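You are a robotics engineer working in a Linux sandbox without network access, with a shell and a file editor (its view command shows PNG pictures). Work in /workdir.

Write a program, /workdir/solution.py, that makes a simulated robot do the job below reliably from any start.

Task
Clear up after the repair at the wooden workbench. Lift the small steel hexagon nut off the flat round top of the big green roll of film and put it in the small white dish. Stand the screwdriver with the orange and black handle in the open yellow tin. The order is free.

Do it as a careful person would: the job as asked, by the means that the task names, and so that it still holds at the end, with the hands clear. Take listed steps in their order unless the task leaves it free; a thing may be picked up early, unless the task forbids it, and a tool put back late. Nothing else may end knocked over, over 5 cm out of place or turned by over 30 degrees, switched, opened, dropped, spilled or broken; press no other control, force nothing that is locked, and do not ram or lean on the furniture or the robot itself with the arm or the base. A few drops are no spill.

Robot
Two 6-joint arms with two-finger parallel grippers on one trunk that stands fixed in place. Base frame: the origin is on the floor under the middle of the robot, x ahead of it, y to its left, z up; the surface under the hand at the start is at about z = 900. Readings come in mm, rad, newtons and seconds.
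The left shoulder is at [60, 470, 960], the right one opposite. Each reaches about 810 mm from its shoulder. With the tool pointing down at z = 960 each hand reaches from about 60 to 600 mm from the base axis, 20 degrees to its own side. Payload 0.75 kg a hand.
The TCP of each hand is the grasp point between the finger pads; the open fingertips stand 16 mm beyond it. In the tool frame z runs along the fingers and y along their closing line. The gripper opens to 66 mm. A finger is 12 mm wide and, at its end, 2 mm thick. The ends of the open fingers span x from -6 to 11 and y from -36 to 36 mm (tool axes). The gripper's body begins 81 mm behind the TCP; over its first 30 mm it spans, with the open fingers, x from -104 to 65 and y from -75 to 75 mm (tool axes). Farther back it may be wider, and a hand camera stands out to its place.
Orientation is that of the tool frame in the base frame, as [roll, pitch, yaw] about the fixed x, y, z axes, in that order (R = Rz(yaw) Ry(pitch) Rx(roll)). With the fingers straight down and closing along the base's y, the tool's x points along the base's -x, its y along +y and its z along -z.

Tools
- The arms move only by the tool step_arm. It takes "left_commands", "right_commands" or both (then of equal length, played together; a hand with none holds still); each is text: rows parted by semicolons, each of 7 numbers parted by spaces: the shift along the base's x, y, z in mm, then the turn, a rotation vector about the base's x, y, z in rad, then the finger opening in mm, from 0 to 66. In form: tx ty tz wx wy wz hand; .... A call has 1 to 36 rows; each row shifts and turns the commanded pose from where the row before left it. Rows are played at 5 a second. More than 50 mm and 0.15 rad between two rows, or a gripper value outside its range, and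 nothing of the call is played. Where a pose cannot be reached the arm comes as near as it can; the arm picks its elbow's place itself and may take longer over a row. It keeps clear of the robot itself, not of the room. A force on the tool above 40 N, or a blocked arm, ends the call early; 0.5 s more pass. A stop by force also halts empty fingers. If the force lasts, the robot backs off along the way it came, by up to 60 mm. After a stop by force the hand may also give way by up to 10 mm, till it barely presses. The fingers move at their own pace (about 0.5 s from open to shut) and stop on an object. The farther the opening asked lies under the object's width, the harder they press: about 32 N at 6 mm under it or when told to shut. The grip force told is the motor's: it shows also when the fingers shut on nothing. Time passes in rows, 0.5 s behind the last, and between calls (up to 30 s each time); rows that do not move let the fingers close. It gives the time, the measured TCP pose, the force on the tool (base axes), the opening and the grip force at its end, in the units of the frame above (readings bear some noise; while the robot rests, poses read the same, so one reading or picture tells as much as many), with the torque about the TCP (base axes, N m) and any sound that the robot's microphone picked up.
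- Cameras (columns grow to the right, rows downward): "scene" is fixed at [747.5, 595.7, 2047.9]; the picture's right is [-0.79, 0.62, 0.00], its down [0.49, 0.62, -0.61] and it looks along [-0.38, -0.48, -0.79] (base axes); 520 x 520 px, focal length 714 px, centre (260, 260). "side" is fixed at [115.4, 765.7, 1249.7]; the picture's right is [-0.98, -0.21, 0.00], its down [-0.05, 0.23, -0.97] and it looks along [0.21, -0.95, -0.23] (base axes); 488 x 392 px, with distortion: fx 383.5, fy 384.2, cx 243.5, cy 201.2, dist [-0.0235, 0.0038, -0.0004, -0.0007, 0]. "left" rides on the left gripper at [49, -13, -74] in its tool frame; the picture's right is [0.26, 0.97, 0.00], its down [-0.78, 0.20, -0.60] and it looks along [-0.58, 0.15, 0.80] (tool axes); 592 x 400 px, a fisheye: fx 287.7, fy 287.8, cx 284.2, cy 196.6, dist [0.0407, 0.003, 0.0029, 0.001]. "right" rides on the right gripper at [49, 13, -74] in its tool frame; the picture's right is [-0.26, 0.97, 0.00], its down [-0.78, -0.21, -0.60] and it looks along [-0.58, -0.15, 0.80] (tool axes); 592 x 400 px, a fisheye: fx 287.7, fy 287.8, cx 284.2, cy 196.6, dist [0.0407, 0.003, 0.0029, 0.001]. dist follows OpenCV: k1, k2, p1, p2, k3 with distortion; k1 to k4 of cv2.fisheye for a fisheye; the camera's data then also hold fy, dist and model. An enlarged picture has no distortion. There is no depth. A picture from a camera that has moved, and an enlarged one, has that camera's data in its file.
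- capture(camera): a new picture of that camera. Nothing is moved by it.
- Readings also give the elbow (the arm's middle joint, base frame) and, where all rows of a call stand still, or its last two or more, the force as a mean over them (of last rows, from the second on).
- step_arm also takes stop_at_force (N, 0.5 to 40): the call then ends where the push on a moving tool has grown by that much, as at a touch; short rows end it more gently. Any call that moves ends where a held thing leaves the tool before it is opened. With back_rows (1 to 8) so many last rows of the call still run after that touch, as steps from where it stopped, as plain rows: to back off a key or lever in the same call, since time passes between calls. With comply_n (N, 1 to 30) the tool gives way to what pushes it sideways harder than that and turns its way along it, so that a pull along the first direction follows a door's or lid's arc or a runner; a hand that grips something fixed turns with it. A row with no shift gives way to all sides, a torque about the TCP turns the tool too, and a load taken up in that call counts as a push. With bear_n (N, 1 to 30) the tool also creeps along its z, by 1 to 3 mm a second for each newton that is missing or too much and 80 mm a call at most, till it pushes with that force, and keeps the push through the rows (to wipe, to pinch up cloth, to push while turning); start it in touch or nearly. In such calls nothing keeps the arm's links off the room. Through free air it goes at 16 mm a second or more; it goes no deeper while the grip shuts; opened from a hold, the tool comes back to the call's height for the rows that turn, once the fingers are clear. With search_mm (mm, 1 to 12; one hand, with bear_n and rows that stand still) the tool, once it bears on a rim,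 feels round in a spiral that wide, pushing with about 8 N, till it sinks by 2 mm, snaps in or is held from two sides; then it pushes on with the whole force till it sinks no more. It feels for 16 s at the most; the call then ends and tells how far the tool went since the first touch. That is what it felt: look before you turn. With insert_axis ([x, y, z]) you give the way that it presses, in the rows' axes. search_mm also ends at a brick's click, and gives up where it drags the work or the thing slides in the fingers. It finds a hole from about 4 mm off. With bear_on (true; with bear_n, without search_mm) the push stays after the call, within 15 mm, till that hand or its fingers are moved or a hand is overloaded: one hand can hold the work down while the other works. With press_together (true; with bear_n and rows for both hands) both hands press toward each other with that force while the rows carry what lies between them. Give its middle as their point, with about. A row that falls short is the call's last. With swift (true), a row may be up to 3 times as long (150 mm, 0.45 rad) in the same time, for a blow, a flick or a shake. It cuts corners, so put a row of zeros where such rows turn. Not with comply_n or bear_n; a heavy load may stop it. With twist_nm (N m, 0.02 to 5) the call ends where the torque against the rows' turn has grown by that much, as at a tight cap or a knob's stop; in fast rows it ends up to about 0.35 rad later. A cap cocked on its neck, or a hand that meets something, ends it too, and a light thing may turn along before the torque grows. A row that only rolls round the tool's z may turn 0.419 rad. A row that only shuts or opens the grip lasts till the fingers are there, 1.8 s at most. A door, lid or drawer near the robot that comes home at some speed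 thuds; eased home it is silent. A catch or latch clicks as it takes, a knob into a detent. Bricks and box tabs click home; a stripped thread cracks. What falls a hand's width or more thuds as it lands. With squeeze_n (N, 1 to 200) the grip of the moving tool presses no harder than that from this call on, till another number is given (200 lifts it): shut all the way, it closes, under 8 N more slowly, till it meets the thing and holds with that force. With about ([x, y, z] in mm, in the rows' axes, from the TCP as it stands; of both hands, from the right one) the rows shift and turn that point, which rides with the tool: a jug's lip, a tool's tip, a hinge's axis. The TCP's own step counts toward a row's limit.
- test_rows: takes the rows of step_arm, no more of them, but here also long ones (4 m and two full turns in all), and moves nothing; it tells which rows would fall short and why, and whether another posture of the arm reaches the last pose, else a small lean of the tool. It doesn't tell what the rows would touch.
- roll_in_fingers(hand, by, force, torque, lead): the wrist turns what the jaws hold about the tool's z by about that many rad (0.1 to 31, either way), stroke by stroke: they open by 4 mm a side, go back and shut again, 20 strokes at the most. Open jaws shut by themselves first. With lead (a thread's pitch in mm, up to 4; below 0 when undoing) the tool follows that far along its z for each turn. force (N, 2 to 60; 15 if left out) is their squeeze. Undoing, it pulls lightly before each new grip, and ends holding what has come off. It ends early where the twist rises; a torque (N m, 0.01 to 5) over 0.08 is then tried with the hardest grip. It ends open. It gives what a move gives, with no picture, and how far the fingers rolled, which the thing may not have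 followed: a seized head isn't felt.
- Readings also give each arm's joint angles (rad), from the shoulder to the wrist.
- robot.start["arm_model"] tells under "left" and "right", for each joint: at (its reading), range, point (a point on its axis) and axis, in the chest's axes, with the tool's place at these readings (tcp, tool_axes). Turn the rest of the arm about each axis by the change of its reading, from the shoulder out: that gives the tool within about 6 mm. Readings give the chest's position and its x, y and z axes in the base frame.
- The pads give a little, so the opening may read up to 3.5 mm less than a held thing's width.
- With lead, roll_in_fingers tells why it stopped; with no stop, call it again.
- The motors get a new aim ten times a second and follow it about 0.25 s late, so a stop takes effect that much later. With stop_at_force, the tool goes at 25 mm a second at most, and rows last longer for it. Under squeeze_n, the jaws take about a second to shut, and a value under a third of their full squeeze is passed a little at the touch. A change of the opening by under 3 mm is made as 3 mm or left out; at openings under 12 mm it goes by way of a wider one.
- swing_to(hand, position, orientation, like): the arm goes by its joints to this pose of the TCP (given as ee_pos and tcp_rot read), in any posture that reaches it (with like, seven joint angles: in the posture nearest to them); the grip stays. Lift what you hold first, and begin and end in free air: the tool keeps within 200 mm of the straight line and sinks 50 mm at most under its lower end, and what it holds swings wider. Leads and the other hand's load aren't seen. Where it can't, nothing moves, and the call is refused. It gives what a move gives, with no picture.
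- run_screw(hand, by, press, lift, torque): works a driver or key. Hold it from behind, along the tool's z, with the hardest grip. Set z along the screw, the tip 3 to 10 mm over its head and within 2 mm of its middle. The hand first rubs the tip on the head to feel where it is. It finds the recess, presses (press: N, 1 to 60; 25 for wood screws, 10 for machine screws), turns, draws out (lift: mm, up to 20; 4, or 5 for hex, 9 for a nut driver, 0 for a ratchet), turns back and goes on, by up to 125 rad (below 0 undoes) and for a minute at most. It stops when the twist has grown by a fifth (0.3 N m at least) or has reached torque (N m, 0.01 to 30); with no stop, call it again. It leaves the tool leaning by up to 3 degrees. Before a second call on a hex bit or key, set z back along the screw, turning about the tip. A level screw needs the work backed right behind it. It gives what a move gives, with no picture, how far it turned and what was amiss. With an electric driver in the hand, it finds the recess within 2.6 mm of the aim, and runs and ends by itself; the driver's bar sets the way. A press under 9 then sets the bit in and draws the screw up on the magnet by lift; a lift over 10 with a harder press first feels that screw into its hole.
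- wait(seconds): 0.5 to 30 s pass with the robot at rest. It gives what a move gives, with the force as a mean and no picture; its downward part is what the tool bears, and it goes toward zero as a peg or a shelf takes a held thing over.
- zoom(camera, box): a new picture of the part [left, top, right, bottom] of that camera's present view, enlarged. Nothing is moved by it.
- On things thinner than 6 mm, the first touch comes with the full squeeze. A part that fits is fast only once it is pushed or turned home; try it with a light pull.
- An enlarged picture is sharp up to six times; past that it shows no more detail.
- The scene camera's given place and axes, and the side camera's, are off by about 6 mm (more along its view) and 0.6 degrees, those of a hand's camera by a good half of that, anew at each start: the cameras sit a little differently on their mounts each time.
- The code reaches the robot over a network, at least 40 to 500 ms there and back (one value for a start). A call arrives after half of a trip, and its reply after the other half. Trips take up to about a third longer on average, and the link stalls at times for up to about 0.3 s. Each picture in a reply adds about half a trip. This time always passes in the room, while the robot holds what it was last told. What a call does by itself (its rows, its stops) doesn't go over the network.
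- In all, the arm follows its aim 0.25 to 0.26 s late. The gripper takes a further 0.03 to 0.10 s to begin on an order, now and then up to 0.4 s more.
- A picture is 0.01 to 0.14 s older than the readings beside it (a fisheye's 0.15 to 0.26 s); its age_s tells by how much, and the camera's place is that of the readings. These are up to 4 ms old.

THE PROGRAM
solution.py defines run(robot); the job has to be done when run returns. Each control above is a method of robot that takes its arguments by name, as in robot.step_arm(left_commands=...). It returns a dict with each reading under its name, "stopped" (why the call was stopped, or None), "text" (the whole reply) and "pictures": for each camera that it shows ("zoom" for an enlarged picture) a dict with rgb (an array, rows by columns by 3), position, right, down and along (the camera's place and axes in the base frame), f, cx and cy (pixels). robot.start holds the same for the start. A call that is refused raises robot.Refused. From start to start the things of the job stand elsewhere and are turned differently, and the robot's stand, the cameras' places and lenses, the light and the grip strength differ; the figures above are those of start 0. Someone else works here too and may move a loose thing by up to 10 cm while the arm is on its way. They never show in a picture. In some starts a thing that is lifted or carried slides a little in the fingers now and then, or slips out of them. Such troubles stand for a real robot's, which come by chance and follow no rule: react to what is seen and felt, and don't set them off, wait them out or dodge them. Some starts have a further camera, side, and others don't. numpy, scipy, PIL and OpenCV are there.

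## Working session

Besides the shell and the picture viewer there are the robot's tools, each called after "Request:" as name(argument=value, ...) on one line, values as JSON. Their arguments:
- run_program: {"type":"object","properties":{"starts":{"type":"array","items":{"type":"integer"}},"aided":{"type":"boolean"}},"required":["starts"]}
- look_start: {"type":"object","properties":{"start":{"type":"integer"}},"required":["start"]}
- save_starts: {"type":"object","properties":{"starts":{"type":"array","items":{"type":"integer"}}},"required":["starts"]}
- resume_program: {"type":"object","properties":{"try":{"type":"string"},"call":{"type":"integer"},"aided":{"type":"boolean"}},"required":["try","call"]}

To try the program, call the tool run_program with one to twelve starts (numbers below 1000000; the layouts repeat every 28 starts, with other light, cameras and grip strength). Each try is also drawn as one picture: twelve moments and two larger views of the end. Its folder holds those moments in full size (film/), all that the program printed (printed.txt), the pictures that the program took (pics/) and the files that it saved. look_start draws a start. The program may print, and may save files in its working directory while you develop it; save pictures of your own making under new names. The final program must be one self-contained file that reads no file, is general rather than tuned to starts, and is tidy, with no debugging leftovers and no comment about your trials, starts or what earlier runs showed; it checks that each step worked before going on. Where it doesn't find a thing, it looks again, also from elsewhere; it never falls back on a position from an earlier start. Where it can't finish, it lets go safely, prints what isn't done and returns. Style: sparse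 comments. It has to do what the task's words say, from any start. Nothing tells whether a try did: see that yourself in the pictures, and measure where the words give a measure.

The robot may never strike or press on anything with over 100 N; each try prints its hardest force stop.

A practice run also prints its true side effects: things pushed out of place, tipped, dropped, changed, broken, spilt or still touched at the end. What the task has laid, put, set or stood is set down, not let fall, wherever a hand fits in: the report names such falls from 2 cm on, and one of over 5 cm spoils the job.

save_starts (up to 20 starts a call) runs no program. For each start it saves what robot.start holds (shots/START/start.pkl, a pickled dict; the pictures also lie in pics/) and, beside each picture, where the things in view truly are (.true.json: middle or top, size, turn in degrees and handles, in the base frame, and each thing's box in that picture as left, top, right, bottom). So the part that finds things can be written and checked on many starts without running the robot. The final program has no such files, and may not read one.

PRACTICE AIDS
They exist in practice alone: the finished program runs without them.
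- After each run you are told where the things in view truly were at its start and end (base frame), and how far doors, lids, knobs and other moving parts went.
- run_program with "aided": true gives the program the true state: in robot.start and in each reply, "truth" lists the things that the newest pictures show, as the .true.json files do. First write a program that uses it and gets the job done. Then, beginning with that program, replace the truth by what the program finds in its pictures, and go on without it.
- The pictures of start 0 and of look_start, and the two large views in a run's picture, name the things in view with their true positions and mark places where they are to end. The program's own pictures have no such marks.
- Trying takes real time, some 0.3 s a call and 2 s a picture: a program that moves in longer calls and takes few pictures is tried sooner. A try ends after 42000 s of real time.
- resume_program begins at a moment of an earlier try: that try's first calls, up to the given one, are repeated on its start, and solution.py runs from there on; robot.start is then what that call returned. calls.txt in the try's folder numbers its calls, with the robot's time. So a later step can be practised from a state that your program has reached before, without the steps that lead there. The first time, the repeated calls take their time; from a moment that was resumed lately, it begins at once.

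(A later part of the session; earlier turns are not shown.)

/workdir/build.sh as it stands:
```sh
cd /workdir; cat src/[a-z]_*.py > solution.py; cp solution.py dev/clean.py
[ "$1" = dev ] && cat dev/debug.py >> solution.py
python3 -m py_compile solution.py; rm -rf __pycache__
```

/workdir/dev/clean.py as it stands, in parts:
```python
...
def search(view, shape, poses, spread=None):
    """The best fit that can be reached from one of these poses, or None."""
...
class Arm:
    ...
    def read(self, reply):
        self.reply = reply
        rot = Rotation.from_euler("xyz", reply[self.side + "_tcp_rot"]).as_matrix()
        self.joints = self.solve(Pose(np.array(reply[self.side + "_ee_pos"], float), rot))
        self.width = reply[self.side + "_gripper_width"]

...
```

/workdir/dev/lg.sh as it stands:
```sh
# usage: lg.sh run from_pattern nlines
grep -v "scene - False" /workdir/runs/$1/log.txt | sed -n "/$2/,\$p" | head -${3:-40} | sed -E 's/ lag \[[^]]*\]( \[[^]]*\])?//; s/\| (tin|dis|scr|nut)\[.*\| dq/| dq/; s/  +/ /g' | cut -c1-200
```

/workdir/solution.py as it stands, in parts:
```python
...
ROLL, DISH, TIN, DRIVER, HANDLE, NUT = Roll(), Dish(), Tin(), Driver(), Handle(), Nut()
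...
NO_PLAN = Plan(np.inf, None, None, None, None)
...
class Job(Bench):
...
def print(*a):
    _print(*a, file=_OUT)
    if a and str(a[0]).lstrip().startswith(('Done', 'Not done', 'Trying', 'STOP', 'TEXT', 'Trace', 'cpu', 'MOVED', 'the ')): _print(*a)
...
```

```bash
cd /workdir && cp -r src old/src_ctx6a
```

```text
(no output)
```

Request:
run_program(starts=[3,15,16,22,23,24,26,27], aided=true)

```text
start 3: the program ran to its end; ended at 113 s after 83 calls; force stops 0; side effects: none; picture: runs/024_start3/film.png
truly, at the start (base frame, mm): nut middle [433.0, 180.0, 1034.0], turned -90.0 degrees; oven dish top [289.0, 183.0, 904.0], turned -111.0 degrees; cross screwdriver middle [304.0, -26.0, 915.0], turned -75.0 degrees; tea tin middle [532.0, -89.0, 952.0], turned 11.0 degrees; drying dish middle [289.0, 183.0, 915.0], turned -111.0 degrees; rubber mallet middle [398.0, -450.0, 929.0], turned 0.0 degrees; hex key middle [398.0, -300.0, 902.0], turned -70.0 degrees; scrubbing brush middle [367.0, -700.0, 942.0], turned 0.0 degrees; film roll middle [498.0, 180.0, 965.0], turned -90.0 degrees; seal jaw middle [598.0, -420.0, 920.0], turned -96.0 degrees; pull wheel middle [650.0, -590.0, 930.0], turned -96.0 degrees
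truly, at the end (base frame, mm): nut middle [286.0, 183.0, 908.0], turned -107.0 degrees; oven dish top [289.0, 183.0, 904.0], turned -111.0 degrees; cross screwdriver middle [513.0, -79.0, 990.0], turned -26.0 degrees; tea tin middle [531.0, -88.0, 952.0], turned 11.0 degrees; rubber mallet middle [398.0, -450.0, 929.0], turned 0.0 degrees; hex key middle [398.0, -300.0, 902.0], turned -70.0 degrees; scrubbing brush middle [367.0, -700.0, 942.0], turned 0.0 degrees; drying dish middle [289.0, 183.0, 915.0], turned -111.0 degrees; seal jaw middle [598.0, -420.0, 920.0], turned -96.0 degrees; film roll middle [498.0, 180.0, 965.0], turned -90.0 degrees; pull wheel middle [650.0, -590.0, 930.0], turned -96.0 degrees
Done: the nut is in the dish
Done: the screwdriver stands in the tin
cpu 5 clock 113.4

start 15: the program ran to its end; ended at 111 s after 90 calls; force stops 0; side effects: none; picture: runs/024_start15/film.png
truly, at the start (base frame, mm): nut middle [535.0, 169.0, 1034.0], turned -90.0 degrees; oven dish top [401.0, 98.0, 904.0], turned 31.0 degrees; cross screwdriver middle [426.0, -11.0, 915.0], turned -4.0 degrees; tea tin middle [397.0, -189.0, 952.0], turned 139.0 degrees; scrubbing brush middle [417.0, -650.0, 942.0], turned 0.0 degrees; hex key middle [500.0, -311.0, 902.0], turned -70.0 degrees; rubber mallet middle [500.0, -461.0, 929.0], turned 0.0 degrees
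truly, at the end (base frame, mm): nut middle [402.0, 96.0, 908.0], turned -106.0 degrees; oven dish top [401.0, 98.0, 904.0], turned 31.0 degrees; cross screwdriver middle [400.0, -172.0, 993.0], turned -79.0 degrees; tea tin middle [397.0, -188.0, 952.0], turned 139.0 degrees; scrubbing brush middle [417.0, -650.0, 942.0], turned 0.0 degrees; hex key middle [500.0, -311.0, 902.0], turned -70.0 degrees; rubber mallet middle [500.0, -461.0, 929.0], turned 0.0 degrees
Done: the nut is in the dish
Trying again: the screwdriver isn't where it was
     MOVED screwdriver [425.  -12.5 914.7] -> [ 418.5 -114.5  915.5]
Done: the screwdriver stands in the tin
cpu 6 clock 111.3

start 16: the program ran to its end; ended at 131 s after 98 calls; force stops 0; side effects: none; picture: runs/024_start16/film.png
truly, at the start (base frame, mm): nut middle [535.0, 174.0, 1034.0], turned -90.0 degrees; oven dish top [410.0, 117.0, 904.0], turned 86.0 degrees; cross screwdriver middle [492.0, -20.0, 915.0], turned 35.0 degrees; tea tin middle [500.0, -180.0, 952.0], turned 33.0 degrees; drying dish middle [410.0, 117.0, 915.0], turned 86.0 degrees; hex key middle [500.0, -306.0, 902.0], turned -70.0 degrees; rubber mallet middle [500.0, -456.0, 929.0], turned 0.0 degrees; scrubbing brush middle [417.0, -750.0, 942.0], turned 0.0 degrees; film roll middle [600.0, 174.0, 965.0], turned -90.0 degrees
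truly, at the end (base frame, mm): nut middle [409.0, 118.0, 908.0], turned -74.0 degrees; oven dish top [410.0, 117.0, 904.0], turned 86.0 degrees; cross screwdriver middle [508.0, -168.0, 994.0], turned -122.0 degrees; tea tin middle [501.0, -179.0, 952.0], turned 33.0 degrees; hex key middle [500.0, -306.0, 902.0], turned -70.0 degrees; rubber mallet middle [500.0, -456.0, 929.0], turned 0.0 degrees; scrubbing brush middle [417.0, -750.0, 942.0], turned 0.0 degrees; drying dish middle [410.0, 117.0, 915.0], turned 86.0 degrees
Done: the nut is in the dish
   STOP stopped in row 8 (right hand): the held thing left the tool; the commanded pose is now the measured one | ['left_contact_force: [0.7, -1.2, -0.2]', 'left_grip_force: 0.0', 'right_contact_force: [2.4, 2.2, 2.3]', 'right_grip_force: 18.9']
Trying again: the right arm was stopped: stopped in row 8 (right hand): the held thing left the tool; the commanded pose is now the measured one
Done: the screwdriver stands in the tin
cpu 6 clock 131.1

start 22: the program ran to its end; ended at 143 s after 117 calls; force stops 0; side effects: none; picture: runs/024_start22/film.png
truly, at the start (base frame, mm): nut middle [485.0, 41.0, 1034.0], turned -90.0 degrees; oven dish top [318.0, 156.0, 904.0], turned 127.0 degrees; cross screwdriver middle [332.0, -96.0, 915.0], turned -7.0 degrees; tea tin middle [533.0, -263.0, 952.0], turned 128.0 degrees; drying dish middle [318.0, 156.0, 915.0], turned 127.0 degrees; film roll middle [550.0, 41.0, 965.0], turned -90.0 degrees
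truly, at the end (base frame, mm): nut middle [316.0, 157.0, 908.0], turned -104.0 degrees; oven dish top [318.0, 156.0, 904.0], turned 127.0 degrees; cross screwdriver middle [541.0, -251.0, 994.0], turned -125.0 degrees; tea tin middle [533.0, -262.0, 952.0], turned 128.0 degrees; hex key middle [450.0, -439.0, 902.0], turned -70.0 degrees; rubber mallet middle [450.0, -589.0, 929.0], turned 0.0 degrees; drying dish middle [318.0, 156.0, 915.0], turned 127.0 degrees; scrubbing brush middle [366.0, -800.0, 942.0], turned 0.0 degrees; seal jaw middle [650.0, -559.0, 920.0], turned -96.0 degrees
Trying again: the nut isn't where it was
Done: the nut is in the dish
   STOP stopped in row 9 (right hand): the held thing left the tool; the commanded pose is now the measured one | ['left_contact_force: [-0.8, -0.5, -3.0]', 'left_grip_force: 0.1', 'right_contact_force: [-0.3, 0.3, 0.2]', 'right_grip_force: 18.0']
Trying again: the right arm was stopped: stopped in row 9 (right hand): the held thing left the tool; the commanded pose is now the measured one
Done: the screwdriver stands in the tin
cpu 9 clock 142.6

start 23: the program ran to its end; ended at 118 s after 93 calls; force stops 0; side effects: none; picture: runs/024_start23/film.png
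truly, at the start (base frame, mm): nut middle [485.0, 240.0, 1034.0], turned -90.0 degrees; oven dish top [359.0, 356.0, 904.0], turned 145.0 degrees; cross screwdriver middle [336.0, -21.0, 915.0], turned 134.0 degrees; tea tin middle [357.0, -176.0, 952.0], turned 151.0 degrees; scrubbing brush middle [367.0, -600.0, 942.0], turned 0.0 degrees; drying dish middle [359.0, 356.0, 915.0], turned 145.0 degrees; rubber mallet middle [450.0, -390.0, 929.0], turned 0.0 degrees; film roll middle [550.0, 240.0, 965.0], turned -90.0 degrees; hex key middle [450.0, -240.0, 902.0], turned -70.0 degrees; pull wheel middle [650.0, -490.0, 930.0], turned -96.0 degrees; seal jaw middle [650.0, -360.0, 920.0], turned -96.0 degrees
truly, at the end (base frame, mm): nut middle [358.0, 357.0, 908.0], turned -120.0 degrees; oven dish top [359.0, 356.0, 904.0], turned 145.0 degrees; cross screwdriver middle [372.0, -175.0, 994.0], turned 179.0 degrees; tea tin middle [359.0, -176.0, 952.0], turned 150.0 degrees; scrubbing brush middle [367.0, -600.0, 942.0], turned 0.0 degrees; drying dish middle [359.0, 356.0, 915.0], turned 145.0 degrees; rubber mallet middle [450.0, -390.0, 929.0], turned 0.0 degrees; hex key middle [450.0, -240.0, 902.0], turned -70.0 degrees; film roll middle [550.0, 240.0, 965.0], turned -90.0 degrees; pull wheel middle [650.0, -490.0, 930.0], turned -96.0 degrees; seal jaw middle [650.0, -360.0, 920.0], turned -96.0 degrees
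Trying again: the nut isn't where it was
     MOVED nut [ 475.   268.1 1030. ] -> [ 474.   267.6 1030. ]
Done: the nut is in the dish
Done: the screwdriver stands in the tin
cpu 6 clock 118.1

start 24: the program ran to its end; ended at 101 s after 80 calls; force stops 0; side effects: none; picture: runs/024_start24/film.png
truly, at the start (base frame, mm): nut middle [535.0, 75.0, 1034.0], turned -90.0 degrees; oven dish top [344.0, 65.0, 904.0], turned -91.0 degrees; cross screwdriver middle [544.0, -74.0, 915.0], turned 4.0 degrees; tea tin middle [385.0, -198.0, 952.0], turned -160.0 degrees; drying dish middle [344.0, 65.0, 915.0], turned -91.0 degrees; film roll middle [600.0, 75.0, 965.0], turned -90.0 degrees
truly, at the end (base frame, mm): nut middle [343.0, 72.0, 908.0], turned -93.0 degrees; oven dish top [344.0, 65.0, 904.0], turned -91.0 degrees; cross screwdriver middle [377.0, -186.0, 994.0], turned -60.0 degrees; tea tin middle [385.0, -198.0, 952.0], turned -160.0 degrees; hex key middle [500.0, -405.0, 902.0], turned -70.0 degrees; rubber mallet middle [500.0, -555.0, 929.0], turned 0.0 degrees
Done: the nut is in the dish
Done: the screwdriver stands in the tin
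cpu 6 clock 101.0

start 26: the program ran to its end; ended at 160 s after 92 calls; force stops 0; side effects: none; picture: runs/024_start26/film.png
truly, at the start (base frame, mm): nut middle [535.0, 215.0, 1034.0], turned -90.0 degrees; oven dish top [425.0, 232.0, 904.0], turned 120.0 degrees; cross screwdriver middle [442.0, -77.0, 915.0], turned -71.0 degrees; tea tin middle [644.0, -158.0, 952.0], turned 53.0 degrees; drying dish middle [425.0, 232.0, 915.0], turned 120.0 degrees; scrubbing brush middle [417.0, -700.0, 942.0], turned 0.0 degrees; hex key middle [500.0, -265.0, 902.0], turned -70.0 degrees; rubber mallet middle [500.0, -415.0, 929.0], turned 0.0 degrees; film roll middle [600.0, 215.0, 965.0], turned -90.0 degrees
truly, at the end (base frame, mm): nut middle [424.0, 229.0, 908.0], turned 33.0 degrees; oven dish top [425.0, 232.0, 904.0], turned 120.0 degrees; cross screwdriver middle [647.0, -143.0, 994.0], turned -93.0 degrees; tea tin middle [644.0, -156.0, 952.0], turned 53.0 degrees; scrubbing brush middle [417.0, -700.0, 942.0], turned 0.0 degrees; drying dish middle [425.0, 232.0, 915.0], turned 120.0 degrees; hex key middle [500.0, -265.0, 902.0], turned -70.0 degrees; rubber mallet middle [500.0, -415.0, 929.0], turned 0.0 degrees; film roll middle [600.0, 215.0, 965.0], turned -90.0 degrees
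Done: the nut is in the dish
Done: the screwdriver stands in the tin
cpu 6 clock 159.5

start 27: the program ran to its end; ended at 117 s after 92 calls; force stops 0; side effects: none; picture: runs/024_start27/film.png
truly, at the start (base frame, mm): nut middle [485.0, 221.0, 1034.0], turned -90.0 degrees; oven dish top [305.0, 175.0, 904.0], turned 167.0 degrees; cross screwdriver middle [454.0, -32.0, 915.0], turned -180.0 degrees; tea tin middle [605.0, -164.0, 952.0], turned -34.0 degrees; drying dish middle [305.0, 175.0, 915.0], turned 167.0 degrees; scrubbing brush middle [367.0, -700.0, 942.0], turned 0.0 degrees; rubber mallet middle [450.0, -409.0, 929.0], turned 0.0 degrees; hex key middle [450.0, -259.0, 902.0], turned -70.0 degrees; film roll middle [550.0, 221.0, 965.0], turned -90.0 degrees; seal jaw middle [650.0, -379.0, 920.0], turned -96.0 degrees; pull wheel middle [650.0, -590.0, 930.0], turned -96.0 degrees
truly, at the end (base frame, mm): nut middle [304.0, 175.0, 908.0], turned -103.0 degrees; oven dish top [305.0, 175.0, 904.0], turned 167.0 degrees; cross screwdriver middle [620.0, -160.0, 994.0], turned -173.0 degrees; tea tin middle [607.0, -164.0, 952.0], turned -33.0 degrees; scrubbing brush middle [367.0, -700.0, 942.0], turned 0.0 degrees; rubber mallet middle [450.0, -409.0, 929.0], turned 0.0 degrees; hex key middle [450.0, -259.0, 902.0], turned -70.0 degrees; drying dish middle [305.0, 175.0, 915.0], turned 167.0 degrees; film roll middle [550.0, 221.0, 965.0], turned -90.0 degrees; seal jaw middle [650.0, -379.0, 920.0], turned -96.0 degrees; pull wheel middle [650.0, -590.0, 930.0], turned -96.0 degrees
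Trying again: the nut isn't where it was
Done: the nut is in the dish
Done: the screwdriver stands in the tin
cpu 6 clock 117.2
```

```bash
cd /workdir && sh dev/lg.sh 024_start16 "take screw" 22
```

```text
take screwdriver right cost 0.5 z [ 24. 9. -97.] x [-78. -57. -25.] rel [ -7.9 0.6 -56.6]
[62.2] grip 58 -> 58.1
[68.7] swing right to [52. 30. 57. -9. 79. 18.] left [1.9 0.3 2.3] w 58.1
[68.7] #23 right screwdriver True | fing 0.88/1.00 film 0.95/0.48 tin 0.97/0.66 dish 1.00/0.67 scre 0.76/1.00 | dq [-1.5 1.1 -2.3 1.4 3.3 -2.7] tcp [ 429.3 -63.2 1021.6]
[71.2] move by [ 12.4 7.2 -69.3] x1 left [-2.9 2.3 2.1] w 58.1
[71.2] #25 right screwdriver True | fing 0.94/1.00 film 0.52/0.15 tin 1.00/0.18 dish 1.00/0.28 scre 0.77/1.00 | dq [-1.5 1. -2.2 1.4 3.2 -2.7] tcp [438.4 -53.9 954.8]
[73.1] move by [ 10. 0.5 -31.7] x1 left [-0.1 -0.4 -0.4] w 58.1
[73.1] #27 right screwdriver True | fing 0.94/1.00 film 0.79/0.09 tin 1.00/0.12 scre 0.72/1.00 | dq [-1.5 1. -2.2 1.4 3.2 -2.7] tcp [448.3 -53.7 922.7]
[74.9] grip 0 -> 31.5
 STOP stopped in row 8 (right hand): the held thing left the tool; the commanded pose is now the measured one | ['left_contact_force: [0.7, -1.2, -0.2]', 'left_grip_force: 0.0', 'right_contact_force: 
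Trying again: the right arm was stopped: stopped in row 8 (right hand): the held thing left the tool; the commanded pose is now the measured one
[78.9] grip 66 -> 65.7
[78.9] #28 scene tin False | film 0.95/0.97 dish 1.00/1.00 scre 0.95/0.77 tin 0.38/0.34 | tin[ 5.2 -1.1] dis[ 4.6 -1.9] nut[ 5.3 -2. ] scr[2.2 0.9]
[86.3] swing right to [ 19. 15. 56. 24. 89. 130.] left [-0.3 0.8 4.6] w 65.7
[86.3] #29 right tin True | fing 0.85/1.00 dish 0.90/0.19 scre 0.87/0.84 tin 0.89/1.00 | dq [-1.4 1. -2.2 1.4 2.9 -2.9] tcp [ 488.3 -244.9 1167.7]
 standing False ['0.00/1.00', '0.00/1.00', '0.00/0.95'] 
[86.3] #30 scene screwdriver True | film 0.95/0.97 tin 0.95/1.00 dish 1.00/1.00 scre 0.98/1.00 | tin[ 5. -1.] dis[ 4.7 -1.4] nut[ 5.5 -1.8] scr[ 4. -0.8]
[88.9] swing right to [ 37. 23. 58. 18. 74. 143.] left [ 1.3 -2.9 4.6] w 65.7
[88.9] #31 right screwdriver True | fing 0.82/1.00 tin 0.96/0.60 dish 1.00/0.69 scre 0.80/1.00 | dq [-1.4 0.8 -1.8 1.2 3. -2.7] tcp [ 471.8 -104.2 1091.5]
take screwdriver right cost 0.7 z [ 29. 3. -96.] x [-79. -56. -25.] rel [ -9. 1.3 -56.9]
[90.6] grip 58 -> 57.8
[96.8] swing right to [ 55. 27. 61. -14. 79. 22.] left [1.4 0.8 7.8] w 57.8
```

Request:
run_program(starts=[100,101,102,103,104,105,106,107,108,109,110,111])

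```text
start 100: the program ran to its end; ended at 99 s after 79 calls; force stops 0; side effects: none; picture: runs/025_start100/film.png
truly, at the start (base frame, mm): nut middle [535.0, 174.0, 1034.0], turned -90.0 degrees; oven dish top [410.0, 117.0, 904.0], turned 86.0 degrees; cross screwdriver middle [492.0, -20.0, 915.0], turned 35.0 degrees; tea tin middle [500.0, -180.0, 952.0], turned 33.0 degrees; drying dish middle [410.0, 117.0, 915.0], turned 86.0 degrees; hex key middle [500.0, -306.0, 902.0], turned -70.0 degrees; rubber mallet middle [500.0, -456.0, 929.0], turned 0.0 degrees; scrubbing brush middle [417.0, -750.0, 942.0], turned 0.0 degrees; film roll middle [600.0, 174.0, 965.0], turned -90.0 degrees
truly, at the end (base frame, mm): nut middle [411.0, 116.0, 908.0], turned -74.0 degrees; oven dish top [410.0, 117.0, 904.0], turned 86.0 degrees; cross screwdriver middle [501.0, -166.0, 994.0], turned -94.0 degrees; tea tin middle [500.0, -180.0, 952.0], turned 33.0 degrees; hex key middle [500.0, -306.0, 902.0], turned -70.0 degrees; rubber mallet middle [500.0, -456.0, 929.0], turned 0.0 degrees; scrubbing brush middle [417.0, -750.0, 942.0], turned 0.0 degrees; drying dish middle [410.0, 117.0, 915.0], turned 86.0 degrees
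Done: the nut is in the dish
Done: the screwdriver stands in the tin
cpu 6 clock 99.0

start 101: the program ran to its end; ended at 108 s after 76 calls; force stops 0; side effects: none; picture: runs/025_start101/film.png
truly, at the start (base frame, mm): nut middle [454.0, 230.0, 1034.0], turned -90.0 degrees; oven dish top [315.0, 170.0, 904.0], turned 174.0 degrees; cross screwdriver middle [485.0, -47.0, 915.0], turned -85.0 degrees; tea tin middle [364.0, -108.0, 952.0], turned -53.0 degrees; drying dish middle [315.0, 170.0, 915.0], turned 174.0 degrees; scrubbing brush middle [367.0, -650.0, 942.0], turned 0.0 degrees; rubber mallet middle [419.0, -400.0, 929.0], turned 0.0 degrees; film roll middle [519.0, 230.0, 965.0], turned -90.0 degrees; hex key middle [419.0, -250.0, 902.0], turned -70.0 degrees; seal jaw middle [619.0, -370.0, 920.0], turned -96.0 degrees; pull wheel middle [650.0, -540.0, 930.0], turned -96.0 degrees
truly, at the end (base frame, mm): nut middle [314.0, 169.0, 908.0], turned -122.0 degrees; oven dish top [315.0, 170.0, 904.0], turned 174.0 degrees; cross screwdriver middle [361.0, -87.0, 991.0], turned -87.0 degrees; tea tin middle [364.0, -107.0, 952.0], turned -52.0 degrees; scrubbing brush middle [367.0, -650.0, 942.0], turned 0.0 degrees; rubber mallet middle [419.0, -400.0, 929.0], turned 0.0 degrees; hex key middle [419.0, -250.0, 902.0], turned -70.0 degrees; film roll middle [519.0, 230.0, 965.0], turned -90.0 degrees; drying dish middle [315.0, 170.0, 915.0], turned 174.0 degrees; seal jaw middle [619.0, -370.0, 920.0], turned -96.0 degrees; pull wheel middle [650.0, -540.0, 930.0], turned -96.0 degrees
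Done: the nut is in the dish
Done: the screwdriver stands in the tin
cpu 5 clock 107.8

start 102: the program ran to its end; ended at 134 s after 82 calls; force stops 0; side effects: none; picture: runs/025_start102/film.png
truly, at the start (base frame, mm): nut middle [485.0, 51.0, 1034.0], turned -90.0 degrees; oven dish top [276.0, 5.0, 904.0], turned -121.0 degrees; cross screwdriver middle [356.0, -201.0, 915.0], turned 69.0 degrees; tea tin middle [479.0, -140.0, 952.0], turned -93.0 degrees; drying dish middle [276.0, 5.0, 915.0], turned -121.0 degrees; film roll middle [550.0, 51.0, 965.0], turned -90.0 degrees
truly, at the end (base frame, mm): nut middle [270.0, -3.0, 908.0], turned -121.0 degrees; oven dish top [276.0, 5.0, 904.0], turned -121.0 degrees; cross screwdriver middle [492.0, -141.0, 994.0], turned 180.0 degrees; tea tin middle [478.0, -140.0, 952.0], turned -93.0 degrees; hex key middle [450.0, -429.0, 902.0], turned -70.0 degrees; rubber mallet middle [450.0, -579.0, 929.0], turned 0.0 degrees; scrubbing brush middle [367.0, -800.0, 942.0], turned 0.0 degrees; seal jaw middle [650.0, -549.0, 920.0], turned -96.0 degrees
Done: the nut is in the dish
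Done: the screwdriver stands in the tin
cpu 6 clock 133.8

start 103: the program ran to its end; ended at 151 s after 104 calls; force stops 0; side effects: none; picture: runs/025_start103/film.png
truly, at the start (base frame, mm): nut middle [450.0, 130.0, 1034.0], turned -90.0 degrees; oven dish top [313.0, 125.0, 904.0], turned -136.0 degrees; cross screwdriver middle [557.0, -87.0, 915.0], turned 115.0 degrees; tea tin middle [430.0, -148.0, 952.0], turned 90.0 degrees; drying dish middle [313.0, 125.0, 915.0], turned -136.0 degrees; hex key middle [415.0, -350.0, 902.0], turned -70.0 degrees; film roll middle [515.0, 130.0, 965.0], turned -90.0 degrees
truly, at the end (base frame, mm): nut middle [313.0, 125.0, 908.0], turned -153.0 degrees; oven dish top [313.0, 125.0, 904.0], turned -136.0 degrees; cross screwdriver middle [444.0, -148.0, 994.0], turned 180.0 degrees; tea tin middle [431.0, -148.0, 952.0], turned 90.0 degrees; hex key middle [415.0, -350.0, 902.0], turned -70.0 degrees; rubber mallet middle [415.0, -500.0, 929.0], turned 0.0 degrees; scrubbing brush middle [366.0, -750.0, 942.0], turned 0.0 degrees; seal jaw middle [615.0, -470.0, 920.0], turned -96.0 degrees; drying dish middle [313.0, 125.0, 915.0], turned -136.0 degrees; film roll middle [515.0, 130.0, 965.0], turned -90.0 degrees
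Trying again: the nut isn't where it was
     MOVED nut [ 507.5  193.4 1030. ] -> [ 498.   194.3 1030. ]
Done: the nut is in the dish
Done: the screwdriver stands in the tin
cpu 10 clock 150.7

start 104: the program ran to its end; ended at 138 s after 110 calls; force stops 0; side effects: none; picture: runs/025_start104/film.png
truly, at the start (base frame, mm): nut middle [535.0, 275.0, 1034.0], turned -90.0 degrees; oven dish top [429.0, 274.0, 904.0], turned -135.0 degrees; cross screwdriver middle [548.0, 2.0, 915.0], turned -109.0 degrees; tea tin middle [432.0, -11.0, 952.0], turned 162.0 degrees; scrubbing brush middle [417.0, -650.0, 942.0], turned 0.0 degrees; drying dish middle [429.0, 274.0, 915.0], turned -135.0 degrees; film roll middle [600.0, 275.0, 965.0], turned -90.0 degrees; rubber mallet middle [500.0, -355.0, 929.0], turned 0.0 degrees; hex key middle [500.0, -205.0, 902.0], turned -70.0 degrees
truly, at the end (base frame, mm): nut middle [428.0, 273.0, 908.0], turned 30.0 degrees; oven dish top [429.0, 274.0, 904.0], turned -135.0 degrees; cross screwdriver middle [432.0, 3.0, 994.0], turned -92.0 degrees; tea tin middle [433.0, -11.0, 952.0], turned 162.0 degrees; scrubbing brush middle [417.0, -650.0, 942.0], turned 0.0 degrees; drying dish middle [429.0, 274.0, 915.0], turned -135.0 degrees; rubber mallet middle [500.0, -355.0, 929.0], turned 0.0 degrees; hex key middle [500.0, -205.0, 902.0], turned -70.0 degrees; film roll middle [600.0, 275.0, 965.0], turned -90.0 degrees
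Done: the nut is in the dish
Done: the screwdriver stands in the tin
cpu 8 clock 137.6

start 105: the program ran to its end; ended at 134 s after 95 calls; force stops 0; side effects: none; picture: runs/025_start105/film.png
truly, at the start (base frame, mm): nut middle [487.0, 130.0, 1034.0], turned -90.0 degrees; oven dish top [351.0, 146.0, 904.0], turned -65.0 degrees; cross screwdriver middle [517.0, -37.0, 915.0], turned 163.0 degrees; tea tin middle [503.0, -233.0, 952.0], turned -122.0 degrees; hex key middle [452.0, -350.0, 902.0], turned -70.0 degrees; rubber mallet middle [452.0, -500.0, 929.0], turned 0.0 degrees; scrubbing brush middle [417.0, -750.0, 942.0], turned 0.0 degrees; drying dish middle [351.0, 146.0, 915.0], turned -65.0 degrees; seal jaw middle [652.0, -470.0, 920.0], turned -96.0 degrees
truly, at the end (base frame, mm): nut middle [351.0, 148.0, 908.0], turned -89.0 degrees; oven dish top [351.0, 146.0, 904.0], turned -65.0 degrees; cross screwdriver middle [514.0, -240.0, 994.0], turned 148.0 degrees; tea tin middle [502.0, -232.0, 952.0], turned -122.0 degrees; hex key middle [452.0, -350.0, 902.0], turned -70.0 degrees; rubber mallet middle [452.0, -500.0, 929.0], turned 0.0 degrees; scrubbing brush middle [417.0, -750.0, 942.0], turned 0.0 degrees; drying dish middle [351.0, 146.0, 915.0], turned -65.0 degrees; seal jaw middle [652.0, -470.0, 920.0], turned -96.0 degrees
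Trying again: the nut isn't where it was
Done: the nut is in the dish
Done: the screwdriver stands in the tin
cpu 7 clock 134.3

start 106: the program ran to its end; ended at 133 s after 98 calls; force stops 0; side effects: none; picture: runs/025_start106/film.png
truly, at the start (base frame, mm): nut middle [485.0, 41.0, 1034.0], turned -90.0 degrees; oven dish top [318.0, 156.0, 904.0], turned 127.0 degrees; cross screwdriver middle [332.0, -96.0, 915.0], turned -7.0 degrees; tea tin middle [533.0, -263.0, 952.0], turned 128.0 degrees; drying dish middle [318.0, 156.0, 915.0], turned 127.0 degrees; film roll middle [550.0, 41.0, 965.0], turned -90.0 degrees
truly, at the end (base frame, mm): nut middle [318.0, 158.0, 908.0], turned -100.0 degrees; oven dish top [318.0, 156.0, 904.0], turned 127.0 degrees; cross screwdriver middle [541.0, -253.0, 994.0], turned -122.0 degrees; tea tin middle [533.0, -264.0, 952.0], turned 127.0 degrees; hex key middle [450.0, -439.0, 902.0], turned -70.0 degrees; rubber mallet middle [450.0, -589.0, 929.0], turned 0.0 degrees; drying dish middle [318.0, 156.0, 915.0], turned 127.0 degrees; scrubbing brush middle [366.0, -800.0, 942.0], turned 0.0 degrees; seal jaw middle [650.0, -559.0, 920.0], turned -96.0 degrees
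Trying again: the nut isn't where it was
Done: the nut is in the dish
Done: the screwdriver stands in the tin
cpu 7 clock 133.2

start 107: the program ran to its end; ended at 112 s after 76 calls; force stops 0; side effects: none; picture: runs/025_start107/film.png
truly, at the start (base frame, mm): nut middle [485.0, 240.0, 1034.0], turned -90.0 degrees; oven dish top [359.0, 356.0, 904.0], turned 145.0 degrees; cross screwdriver middle [336.0, -21.0, 915.0], turned 134.0 degrees; tea tin middle [357.0, -176.0, 952.0], turned 151.0 degrees; scrubbing brush middle [367.0, -600.0, 942.0], turned 0.0 degrees; drying dish middle [359.0, 356.0, 915.0], turned 145.0 degrees; film roll middle [550.0, 240.0, 965.0], turned -90.0 degrees; rubber mallet middle [450.0, -390.0, 929.0], turned 0.0 degrees; hex key middle [450.0, -240.0, 902.0], turned -70.0 degrees; pull wheel middle [650.0, -490.0, 930.0], turned -96.0 degrees; seal jaw middle [650.0, -360.0, 920.0], turned -96.0 degrees
truly, at the end (base frame, mm): nut middle [358.0, 356.0, 908.0], turned -78.0 degrees; oven dish top [359.0, 356.0, 904.0], turned 145.0 degrees; cross screwdriver middle [364.0, -182.0, 994.0], turned 151.0 degrees; tea tin middle [353.0, -174.0, 952.0], turned 151.0 degrees; scrubbing brush middle [367.0, -600.0, 942.0], turned 0.0 degrees; drying dish middle [359.0, 356.0, 915.0], turned 145.0 degrees; rubber mallet middle [450.0, -390.0, 929.0], turned 0.0 degrees; hex key middle [450.0, -240.0, 902.0], turned -70.0 degrees; film roll middle [550.0, 240.0, 965.0], turned -90.0 degrees; pull wheel middle [650.0, -490.0, 930.0], turned -96.0 degrees; seal jaw middle [650.0, -360.0, 920.0], turned -96.0 degrees
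Done: the nut is in the dish
Done: the screwdriver stands in the tin
cpu 6 clock 111.7

start 108: the program ran to its end; ended at 172 s after 106 calls; force stops 0; side effects: none; picture: runs/025_start108/film.png
truly, at the start (base frame, mm): nut middle [535.0, 75.0, 1034.0], turned -90.0 degrees; oven dish top [344.0, 65.0, 904.0], turned -91.0 degrees; cross screwdriver middle [544.0, -74.0, 915.0], turned 4.0 degrees; tea tin middle [385.0, -198.0, 952.0], turned -160.0 degrees; drying dish middle [344.0, 65.0, 915.0], turned -91.0 degrees
truly, at the end (base frame, mm): nut middle [344.0, 67.0, 908.0], turned -112.0 degrees; oven dish top [344.0, 65.0, 904.0], turned -91.0 degrees; cross screwdriver middle [378.0, -188.0, 994.0], turned -63.0 degrees; tea tin middle [385.0, -199.0, 952.0], turned -161.0 degrees; hex key middle [500.0, -405.0, 902.0], turned -70.0 degrees; rubber mallet middle [500.0, -555.0, 929.0], turned 0.0 degrees
Trying again: the nut isn't where it was
Done: the nut is in the dish
Done: the screwdriver stands in the tin
cpu 8 clock 171.5

start 109: the program ran to its end; ended at 173 s after 114 calls; force stops 0; side effects: none; picture: runs/025_start109/film.png
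truly, at the start (base frame, mm): nut middle [485.0, 215.0, 1034.0], turned -90.0 degrees; oven dish top [301.0, 91.0, 904.0], turned -131.0 degrees; cross screwdriver middle [471.0, 43.0, 915.0], turned -156.0 degrees; tea tin middle [437.0, -126.0, 952.0], turned 22.0 degrees; drying dish middle [301.0, 91.0, 915.0], turned -131.0 degrees; scrubbing brush middle [367.0, -700.0, 942.0], turned 0.0 degrees; rubber mallet middle [450.0, -415.0, 929.0], turned 0.0 degrees; film roll middle [550.0, 215.0, 965.0], turned -90.0 degrees; hex key middle [450.0, -265.0, 902.0], turned -70.0 degrees; seal jaw middle [650.0, -385.0, 920.0], turned -96.0 degrees; pull wheel middle [650.0, -590.0, 930.0], turned -96.0 degrees
truly, at the end (base frame, mm): nut middle [304.0, 93.0, 908.0], turned -121.0 degrees; oven dish top [301.0, 91.0, 904.0], turned -131.0 degrees; cross screwdriver middle [451.0, -126.0, 994.0], turned 178.0 degrees; tea tin middle [437.0, -126.0, 952.0], turned 23.0 degrees; scrubbing brush middle [367.0, -700.0, 942.0], turned 0.0 degrees; rubber mallet middle [450.0, -415.0, 929.0], turned 0.0 degrees; hex key middle [450.0, -265.0, 902.0], turned -70.0 degrees; film roll middle [550.0, 215.0, 965.0], turned -90.0 degrees; seal jaw middle [650.0, -385.0, 920.0], turned -96.0 degrees; pull wheel middle [650.0, -590.0, 930.0], turned -96.0 degrees
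Done: the nut is in the dish
Done: the screwdriver stands in the tin
cpu 8 clock 173.2

start 110: the program ran to its end; ended at 100 s after 79 calls; force stops 0; side effects: none; picture: runs/025_start110/film.png
truly, at the start (base frame, mm): nut middle [535.0, 215.0, 1034.0], turned -90.0 degrees; oven dish top [425.0, 232.0, 904.0], turned 120.0 degrees; cross screwdriver middle [442.0, -77.0, 915.0], turned -71.0 degrees; tea tin middle [644.0, -158.0, 952.0], turned 53.0 degrees; scrubbing brush middle [417.0, -700.0, 942.0], turned 0.0 degrees; hex key middle [500.0, -265.0, 902.0], turned -70.0 degrees; rubber mallet middle [500.0, -415.0, 929.0], turned 0.0 degrees
truly, at the end (base frame, mm): nut middle [427.0, 231.0, 908.0], turned 31.0 degrees; oven dish top [425.0, 232.0, 904.0], turned 120.0 degrees; cross screwdriver middle [638.0, -143.0, 994.0], turned -64.0 degrees; tea tin middle [642.0, -156.0, 952.0], turned 53.0 degrees; scrubbing brush middle [417.0, -700.0, 942.0], turned 0.0 degrees; drying dish middle [425.0, 232.0, 915.0], turned 120.0 degrees; hex key middle [500.0, -265.0, 902.0], turned -70.0 degrees; rubber mallet middle [500.0, -415.0, 929.0], turned 0.0 degrees; film roll middle [600.0, 215.0, 965.0], turned -90.0 degrees
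Done: the nut is in the dish
Done: the screwdriver stands in the tin
cpu 6 clock 100.3

start 111: the program ran to its end; ended at 129 s after 95 calls; force stops 0; side effects: none; picture: runs/025_start111/film.png
truly, at the start (base frame, mm): nut middle [485.0, 221.0, 1034.0], turned -90.0 degrees; oven dish top [305.0, 175.0, 904.0], turned 167.0 degrees; cross screwdriver middle [454.0, -32.0, 915.0], turned -180.0 degrees; tea tin middle [605.0, -164.0, 952.0], turned -34.0 degrees; drying dish middle [305.0, 175.0, 915.0], turned 167.0 degrees; scrubbing brush middle [367.0, -700.0, 942.0], turned 0.0 degrees; rubber mallet middle [450.0, -409.0, 929.0], turned 0.0 degrees; hex key middle [450.0, -259.0, 902.0], turned -70.0 degrees; film roll middle [550.0, 221.0, 965.0], turned -90.0 degrees; seal jaw middle [650.0, -379.0, 920.0], turned -96.0 degrees; pull wheel middle [650.0, -590.0, 930.0], turned -96.0 degrees
truly, at the end (base frame, mm): nut middle [304.0, 173.0, 908.0], turned -122.0 degrees; oven dish top [305.0, 175.0, 904.0], turned 167.0 degrees; cross screwdriver middle [619.0, -166.0, 994.0], turned 176.0 degrees; tea tin middle [606.0, -164.0, 952.0], turned -33.0 degrees; scrubbing brush middle [367.0, -700.0, 942.0], turned 0.0 degrees; rubber mallet middle [450.0, -409.0, 929.0], turned 0.0 degrees; hex key middle [450.0, -259.0, 902.0], turned -70.0 degrees; drying dish middle [305.0, 175.0, 915.0], turned 167.0 degrees; film roll middle [550.0, 221.0, 965.0], turned -90.0 degrees; seal jaw middle [650.0, -379.0, 920.0], turned -96.0 degrees; pull wheel middle [650.0, -590.0, 930.0], turned -96.0 degrees
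Done: the nut is in the dish
   STOP stopped in row 7 (right hand): the held thing left the tool; the commanded pose is now the measured one | ['left_contact_force: [-1.7, -1.5, -3.4]', 'left_grip_force: 0.0', 'right_contact_force: [-14.4, -14.4, -7.8]', 'right_grip_force: 25.2']
Trying again: the right arm was stopped: stopped in row 7 (right hand): the held thing left the tool; the commanded pose is now the measured one
Done: the screwdriver stands in the tin
cpu 8 clock 129.1
```

View /workdir/runs/025_start111/film.png

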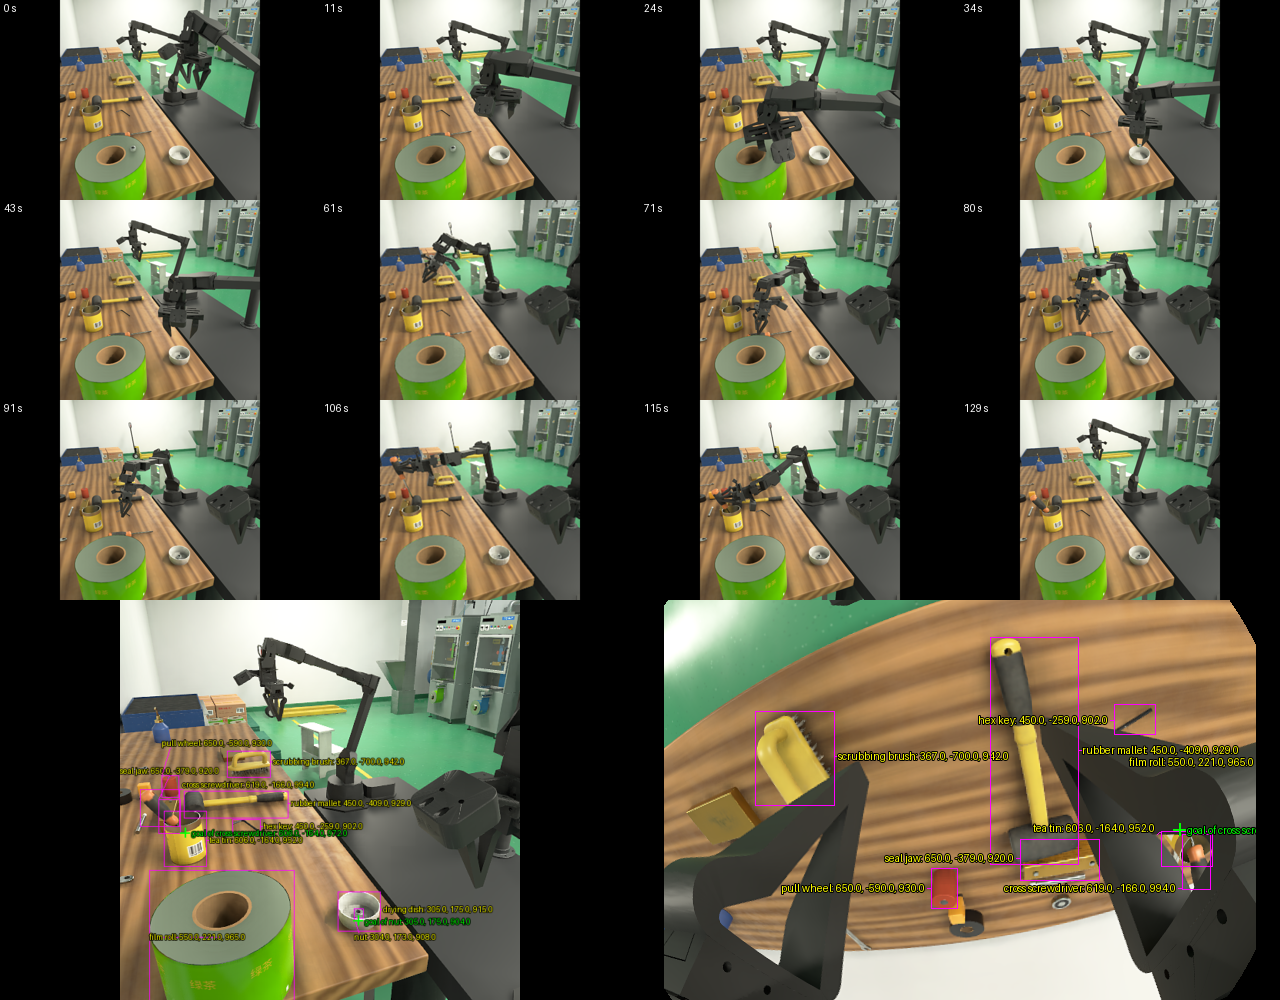

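```bash
cd /workdir && cat > dev/hook_nut.py <<'EOF'

# ==== test: the first time, lay the nut on the bench and forget where
_pnd = Job.plan_nut_down
def plan_nut_down(self, arm, centre, offsets):
    if len(offsets) > 1 and not _S.get('laid'):
        _S['laid'] = 1; return NO_PLAN
    return _pnd(self, arm, centre, offsets)
Job.plan_nut_down = plan_nut_down
_lay2 = Job.lay_down
def lay_down(self, arm):
    _lay2(self, arm); print('the nut laid at', self.at.pop(NUT).pos)
Job.lay_down = lay_down
Job.stand_driver = lambda self: True
EOF
sh build.sh dev && cat dev/hook_nut.py >> solution.py
```

```text
(no output)
```

Request:
run_program(starts=[1,4,13,20], aided=true)

```text
start 1: the program ran to its end; ended at 87 s after 66 calls; force stops 0; side effects: none; picture: runs/026_start1/film.png
truly, at the start (base frame, mm): nut middle [485.0, 143.0, 1034.0], turned -90.0 degrees; oven dish top [305.0, 165.0, 904.0], turned 139.0 degrees; cross screwdriver middle [397.0, -33.0, 915.0], turned 173.0 degrees; tea tin middle [497.0, -211.0, 952.0], turned -66.0 degrees; drying dish middle [305.0, 165.0, 915.0], turned 139.0 degrees; hex key middle [450.0, -337.0, 902.0], turned -70.0 degrees; scrubbing brush middle [367.0, -700.0, 942.0], turned 0.0 degrees; rubber mallet middle [450.0, -487.0, 929.0], turned 0.0 degrees; film roll middle [550.0, 143.0, 965.0], turned -90.0 degrees; seal jaw middle [650.0, -457.0, 920.0], turned -96.0 degrees; pull wheel middle [650.0, -590.0, 930.0], turned -96.0 degrees
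truly, at the end (base frame, mm): nut middle [305.0, 164.0, 908.0], turned -106.0 degrees; oven dish top [305.0, 165.0, 904.0], turned 139.0 degrees; cross screwdriver middle [397.0, -33.0, 915.0], turned 173.0 degrees; tea tin middle [497.0, -211.0, 952.0], turned -66.0 degrees; hex key middle [450.0, -337.0, 902.0], turned -70.0 degrees; scrubbing brush middle [367.0, -700.0, 942.0], turned 0.0 degrees; rubber mallet middle [450.0, -487.0, 929.0], turned 0.0 degrees; drying dish middle [305.0, 165.0, 915.0], turned 139.0 degrees; seal jaw middle [650.0, -457.0, 920.0], turned -96.0 degrees; pull wheel middle [650.0, -590.0, 930.0], turned -96.0 degrees
the nut laid at [340.9  40.2 900. ]
Done: the nut is in the dish
Done: the screwdriver stands in the tin
cpu 7 clock 87.3

start 4: the program ran to its end; ended at 79 s after 69 calls; force stops 0; side effects: none; picture: runs/026_start4/film.png
truly, at the start (base frame, mm): nut middle [535.0, 119.0, 1034.0], turned -90.0 degrees; oven dish top [379.0, 127.0, 904.0], turned 106.0 degrees; cross screwdriver middle [376.0, -101.0, 915.0], turned -96.0 degrees; tea tin middle [588.0, -99.0, 952.0], turned -15.0 degrees; hex key middle [500.0, -361.0, 902.0], turned -70.0 degrees; scrubbing brush middle [417.0, -700.0, 942.0], turned 0.0 degrees; rubber mallet middle [500.0, -511.0, 929.0], turned 0.0 degrees; drying dish middle [379.0, 127.0, 915.0], turned 106.0 degrees
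truly, at the end (base frame, mm): nut middle [379.0, 127.0, 908.0], turned -105.0 degrees; oven dish top [379.0, 127.0, 904.0], turned 106.0 degrees; cross screwdriver middle [376.0, -101.0, 915.0], turned -96.0 degrees; tea tin middle [588.0, -99.0, 952.0], turned -15.0 degrees; hex key middle [500.0, -361.0, 902.0], turned -70.0 degrees; scrubbing brush middle [417.0, -700.0, 942.0], turned 0.0 degrees; rubber mallet middle [500.0, -511.0, 929.0], turned 0.0 degrees; drying dish middle [379.0, 127.0, 915.0], turned 106.0 degrees
the nut laid at [339.9  40.7 900. ]
Done: the nut is in the dish
Done: the screwdriver stands in the tin
cpu 8 clock 78.8

start 13: the program ran to its end; ended at 83 s after 69 calls; force stops 0; side effects: none; picture: runs/026_start13/film.png
truly, at the start (base frame, mm): nut middle [470.0, 130.0, 1034.0], turned -90.0 degrees; oven dish top [327.0, 80.0, 904.0], turned 18.0 degrees; cross screwdriver middle [500.0, -145.0, 915.0], turned 57.0 degrees; tea tin middle [356.0, -144.0, 952.0], turned 3.0 degrees; drying dish middle [327.0, 80.0, 915.0], turned 18.0 degrees; hex key middle [435.0, -350.0, 902.0], turned -70.0 degrees; film roll middle [535.0, 130.0, 965.0], turned -90.0 degrees
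truly, at the end (base frame, mm): nut middle [327.0, 80.0, 908.0], turned -120.0 degrees; oven dish top [327.0, 80.0, 904.0], turned 18.0 degrees; cross screwdriver middle [500.0, -145.0, 915.0], turned 57.0 degrees; tea tin middle [356.0, -144.0, 952.0], turned 3.0 degrees; hex key middle [435.0, -350.0, 902.0], turned -70.0 degrees; rubber mallet middle [435.0, -500.0, 929.0], turned 0.0 degrees; scrubbing brush middle [416.0, -750.0, 942.0], turned 0.0 degrees; seal jaw middle [635.0, -470.0, 920.0], turned -96.0 degrees
the nut laid at [341.2 189.8 900. ]
Done: the nut is in the dish
Done: the screwdriver stands in the tin
cpu 7 clock 83.1

start 20: the program ran to its end; ended at 114 s after 94 calls; force stops 0; side effects: none; picture: runs/026_start20/film.png
truly, at the start (base frame, mm): nut middle [535.0, 275.0, 1034.0], turned -90.0 degrees; oven dish top [429.0, 274.0, 904.0], turned -135.0 degrees; cross screwdriver middle [548.0, 2.0, 915.0], turned -109.0 degrees; tea tin middle [432.0, -11.0, 952.0], turned 162.0 degrees; scrubbing brush middle [417.0, -650.0, 942.0], turned 0.0 degrees; rubber mallet middle [500.0, -355.0, 929.0], turned 0.0 degrees; hex key middle [500.0, -205.0, 902.0], turned -70.0 degrees
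truly, at the end (base frame, mm): nut middle [428.0, 274.0, 908.0], turned -29.0 degrees; oven dish top [429.0, 274.0, 904.0], turned -135.0 degrees; cross screwdriver middle [548.0, 2.0, 915.0], turned -109.0 degrees; tea tin middle [432.0, -11.0, 952.0], turned 162.0 degrees; scrubbing brush middle [417.0, -650.0, 942.0], turned 0.0 degrees; drying dish middle [429.0, 274.0, 915.0], turned -135.0 degrees; rubber mallet middle [500.0, -355.0, 929.0], turned 0.0 degrees; hex key middle [500.0, -205.0, 902.0], turned -70.0 degrees; film roll middle [600.0, 275.0, 965.0], turned -90.0 degrees
Trying again: the nut isn't where it was
the nut laid at [440.7  88.5 900. ]
Done: the nut is in the dish
Done: the screwdriver stands in the tin
cpu 10 clock 113.7
```

```bash
cd /workdir && sh build.sh dev && cat > dev/t_margin.py <<'EOF'
import glob,re,sys,numpy as np
empty,full,roll,wood,fits,st_t,st_f=[],[],[],[],[],[],[]
for f in sorted(sum([glob.glob(f'/workdir/runs/{a}/log.txt') for a in sys.argv[1:]],[])):
    L=open(f).read().split('\n'); r=f.split('/')[-2]
    for i,l in enumerate(L):
        m=re.search(r'match_nut reach (\d+): ([\d.]+)',l)
        if m:
            k,v=int(m[1]),float(m[2]); done=any(x.startswith('Done: the nut') for x in L[i+1:i+4])
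            nf=re.search(r'nut fit ([\d.]+)',L[i+1]); s=float(nf[1]) if nf else None
            if k==30: (full if done else empty).append((v,s,r))
            elif k==96: roll.append((v,s,r))
            elif k==220: wood.append((v,s,r))
        m=re.search(r'standing (True|False) \[(.*?)\]',l)
        if m:
            v=max([float(a)*float(b)**.5 for a,b in re.findall(r'([\d.]+)/([\d.]+)',m[2])]+[0])
            (st_t if m[1]=='True' else st_f).append((round(v,2),r))
key=lambda t:t[0]
print('empty dish',len(empty),sorted(empty,key=key)[-5:]); print('full dish',len(full),sorted(full,key=key)[:5])
print('roll',len(roll),sorted(roll,key=key)[:9]); print('wood',len(wood),sorted(wood,key=key))
print('standing true',len(st_t),sorted(st_t)[:5]); print('standing false',len(st_f),sorted(st_f)[-5:])
EOF
python3 dev/t_margin.py '019*' '02*'; python3 -m pyflakes dev/clean.py 2>&1 | head; awk 'length>120{print FILENAME": "FNR": "length}' src/*.py
```

```text
empty dish 68 [(0.29, None, '020_start17'), (0.29, None, '020_start19'), (0.29, None, '022_start64'), (0.3, None, '025_start108'), (0.3, None, '026_start13')]
full dish 45 [(0.52, 1.0, '020_start36'), (0.53, 0.97, '026_start13'), (0.54, 1.0, '024_start22'), (0.56, 0.97, '025_start105'), (0.57, 0.97, '021_start36')]
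roll 79 [(0.14, None, '026_start4'), (0.15, None, '025_start103'), (0.15, None, '026_start13'), (0.15, None, '026_start13'), (0.15, None, '026_start20'), (0.17, None, '023_start64'), (0.17, None, '025_start103'), (0.17, None, '026_start1'), (0.17, None, '026_start4')]
wood 14 [(0.2, None, '026_start20'), (0.22, None, '025_start103'), (0.23, None, '026_start20'), (0.25, None, '025_start103'), (0.26, None, '023_start64'), (0.27, None, '026_start4'), (0.3, None, '026_start4'), (0.65, 0.97, '026_start20'), (0.76, 1.0, '026_start1'), (0.82, 1.0, '026_start13'), (0.84, 1.0, '026_start1'), (0.85, 1.0, '026_start13'), (0.86, 1.0, '026_start20'), (0.88, 1.0, '026_start4')]
standing true 35 [(0.52, '025_start101'), (0.6, '022_start92'), (0.65, '024_start3'), (0.73, '020_start17'), (0.76, '025_start108')]
standing false 130 [(0.14, '024_start15'), (0.14, '025_start109'), (0.15, '023_start25'), (0.15, '025_start101'), (0.16, '019_start14')]
python3.13: No module named pyflakes
src/c_arm.py: 62: 124
src/c_arm.py: 76: 122
src/c_arm.py: 92: 127
src/c_arm.py: 103: 124
src/c_arm.py: 122: 126
src/d_map.py: 87: 121
src/e_bench.py: 31: 123
src/e_bench.py: 93: 128
src/f_job.py: 84: 125
src/f_job.py: 339: 123
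```

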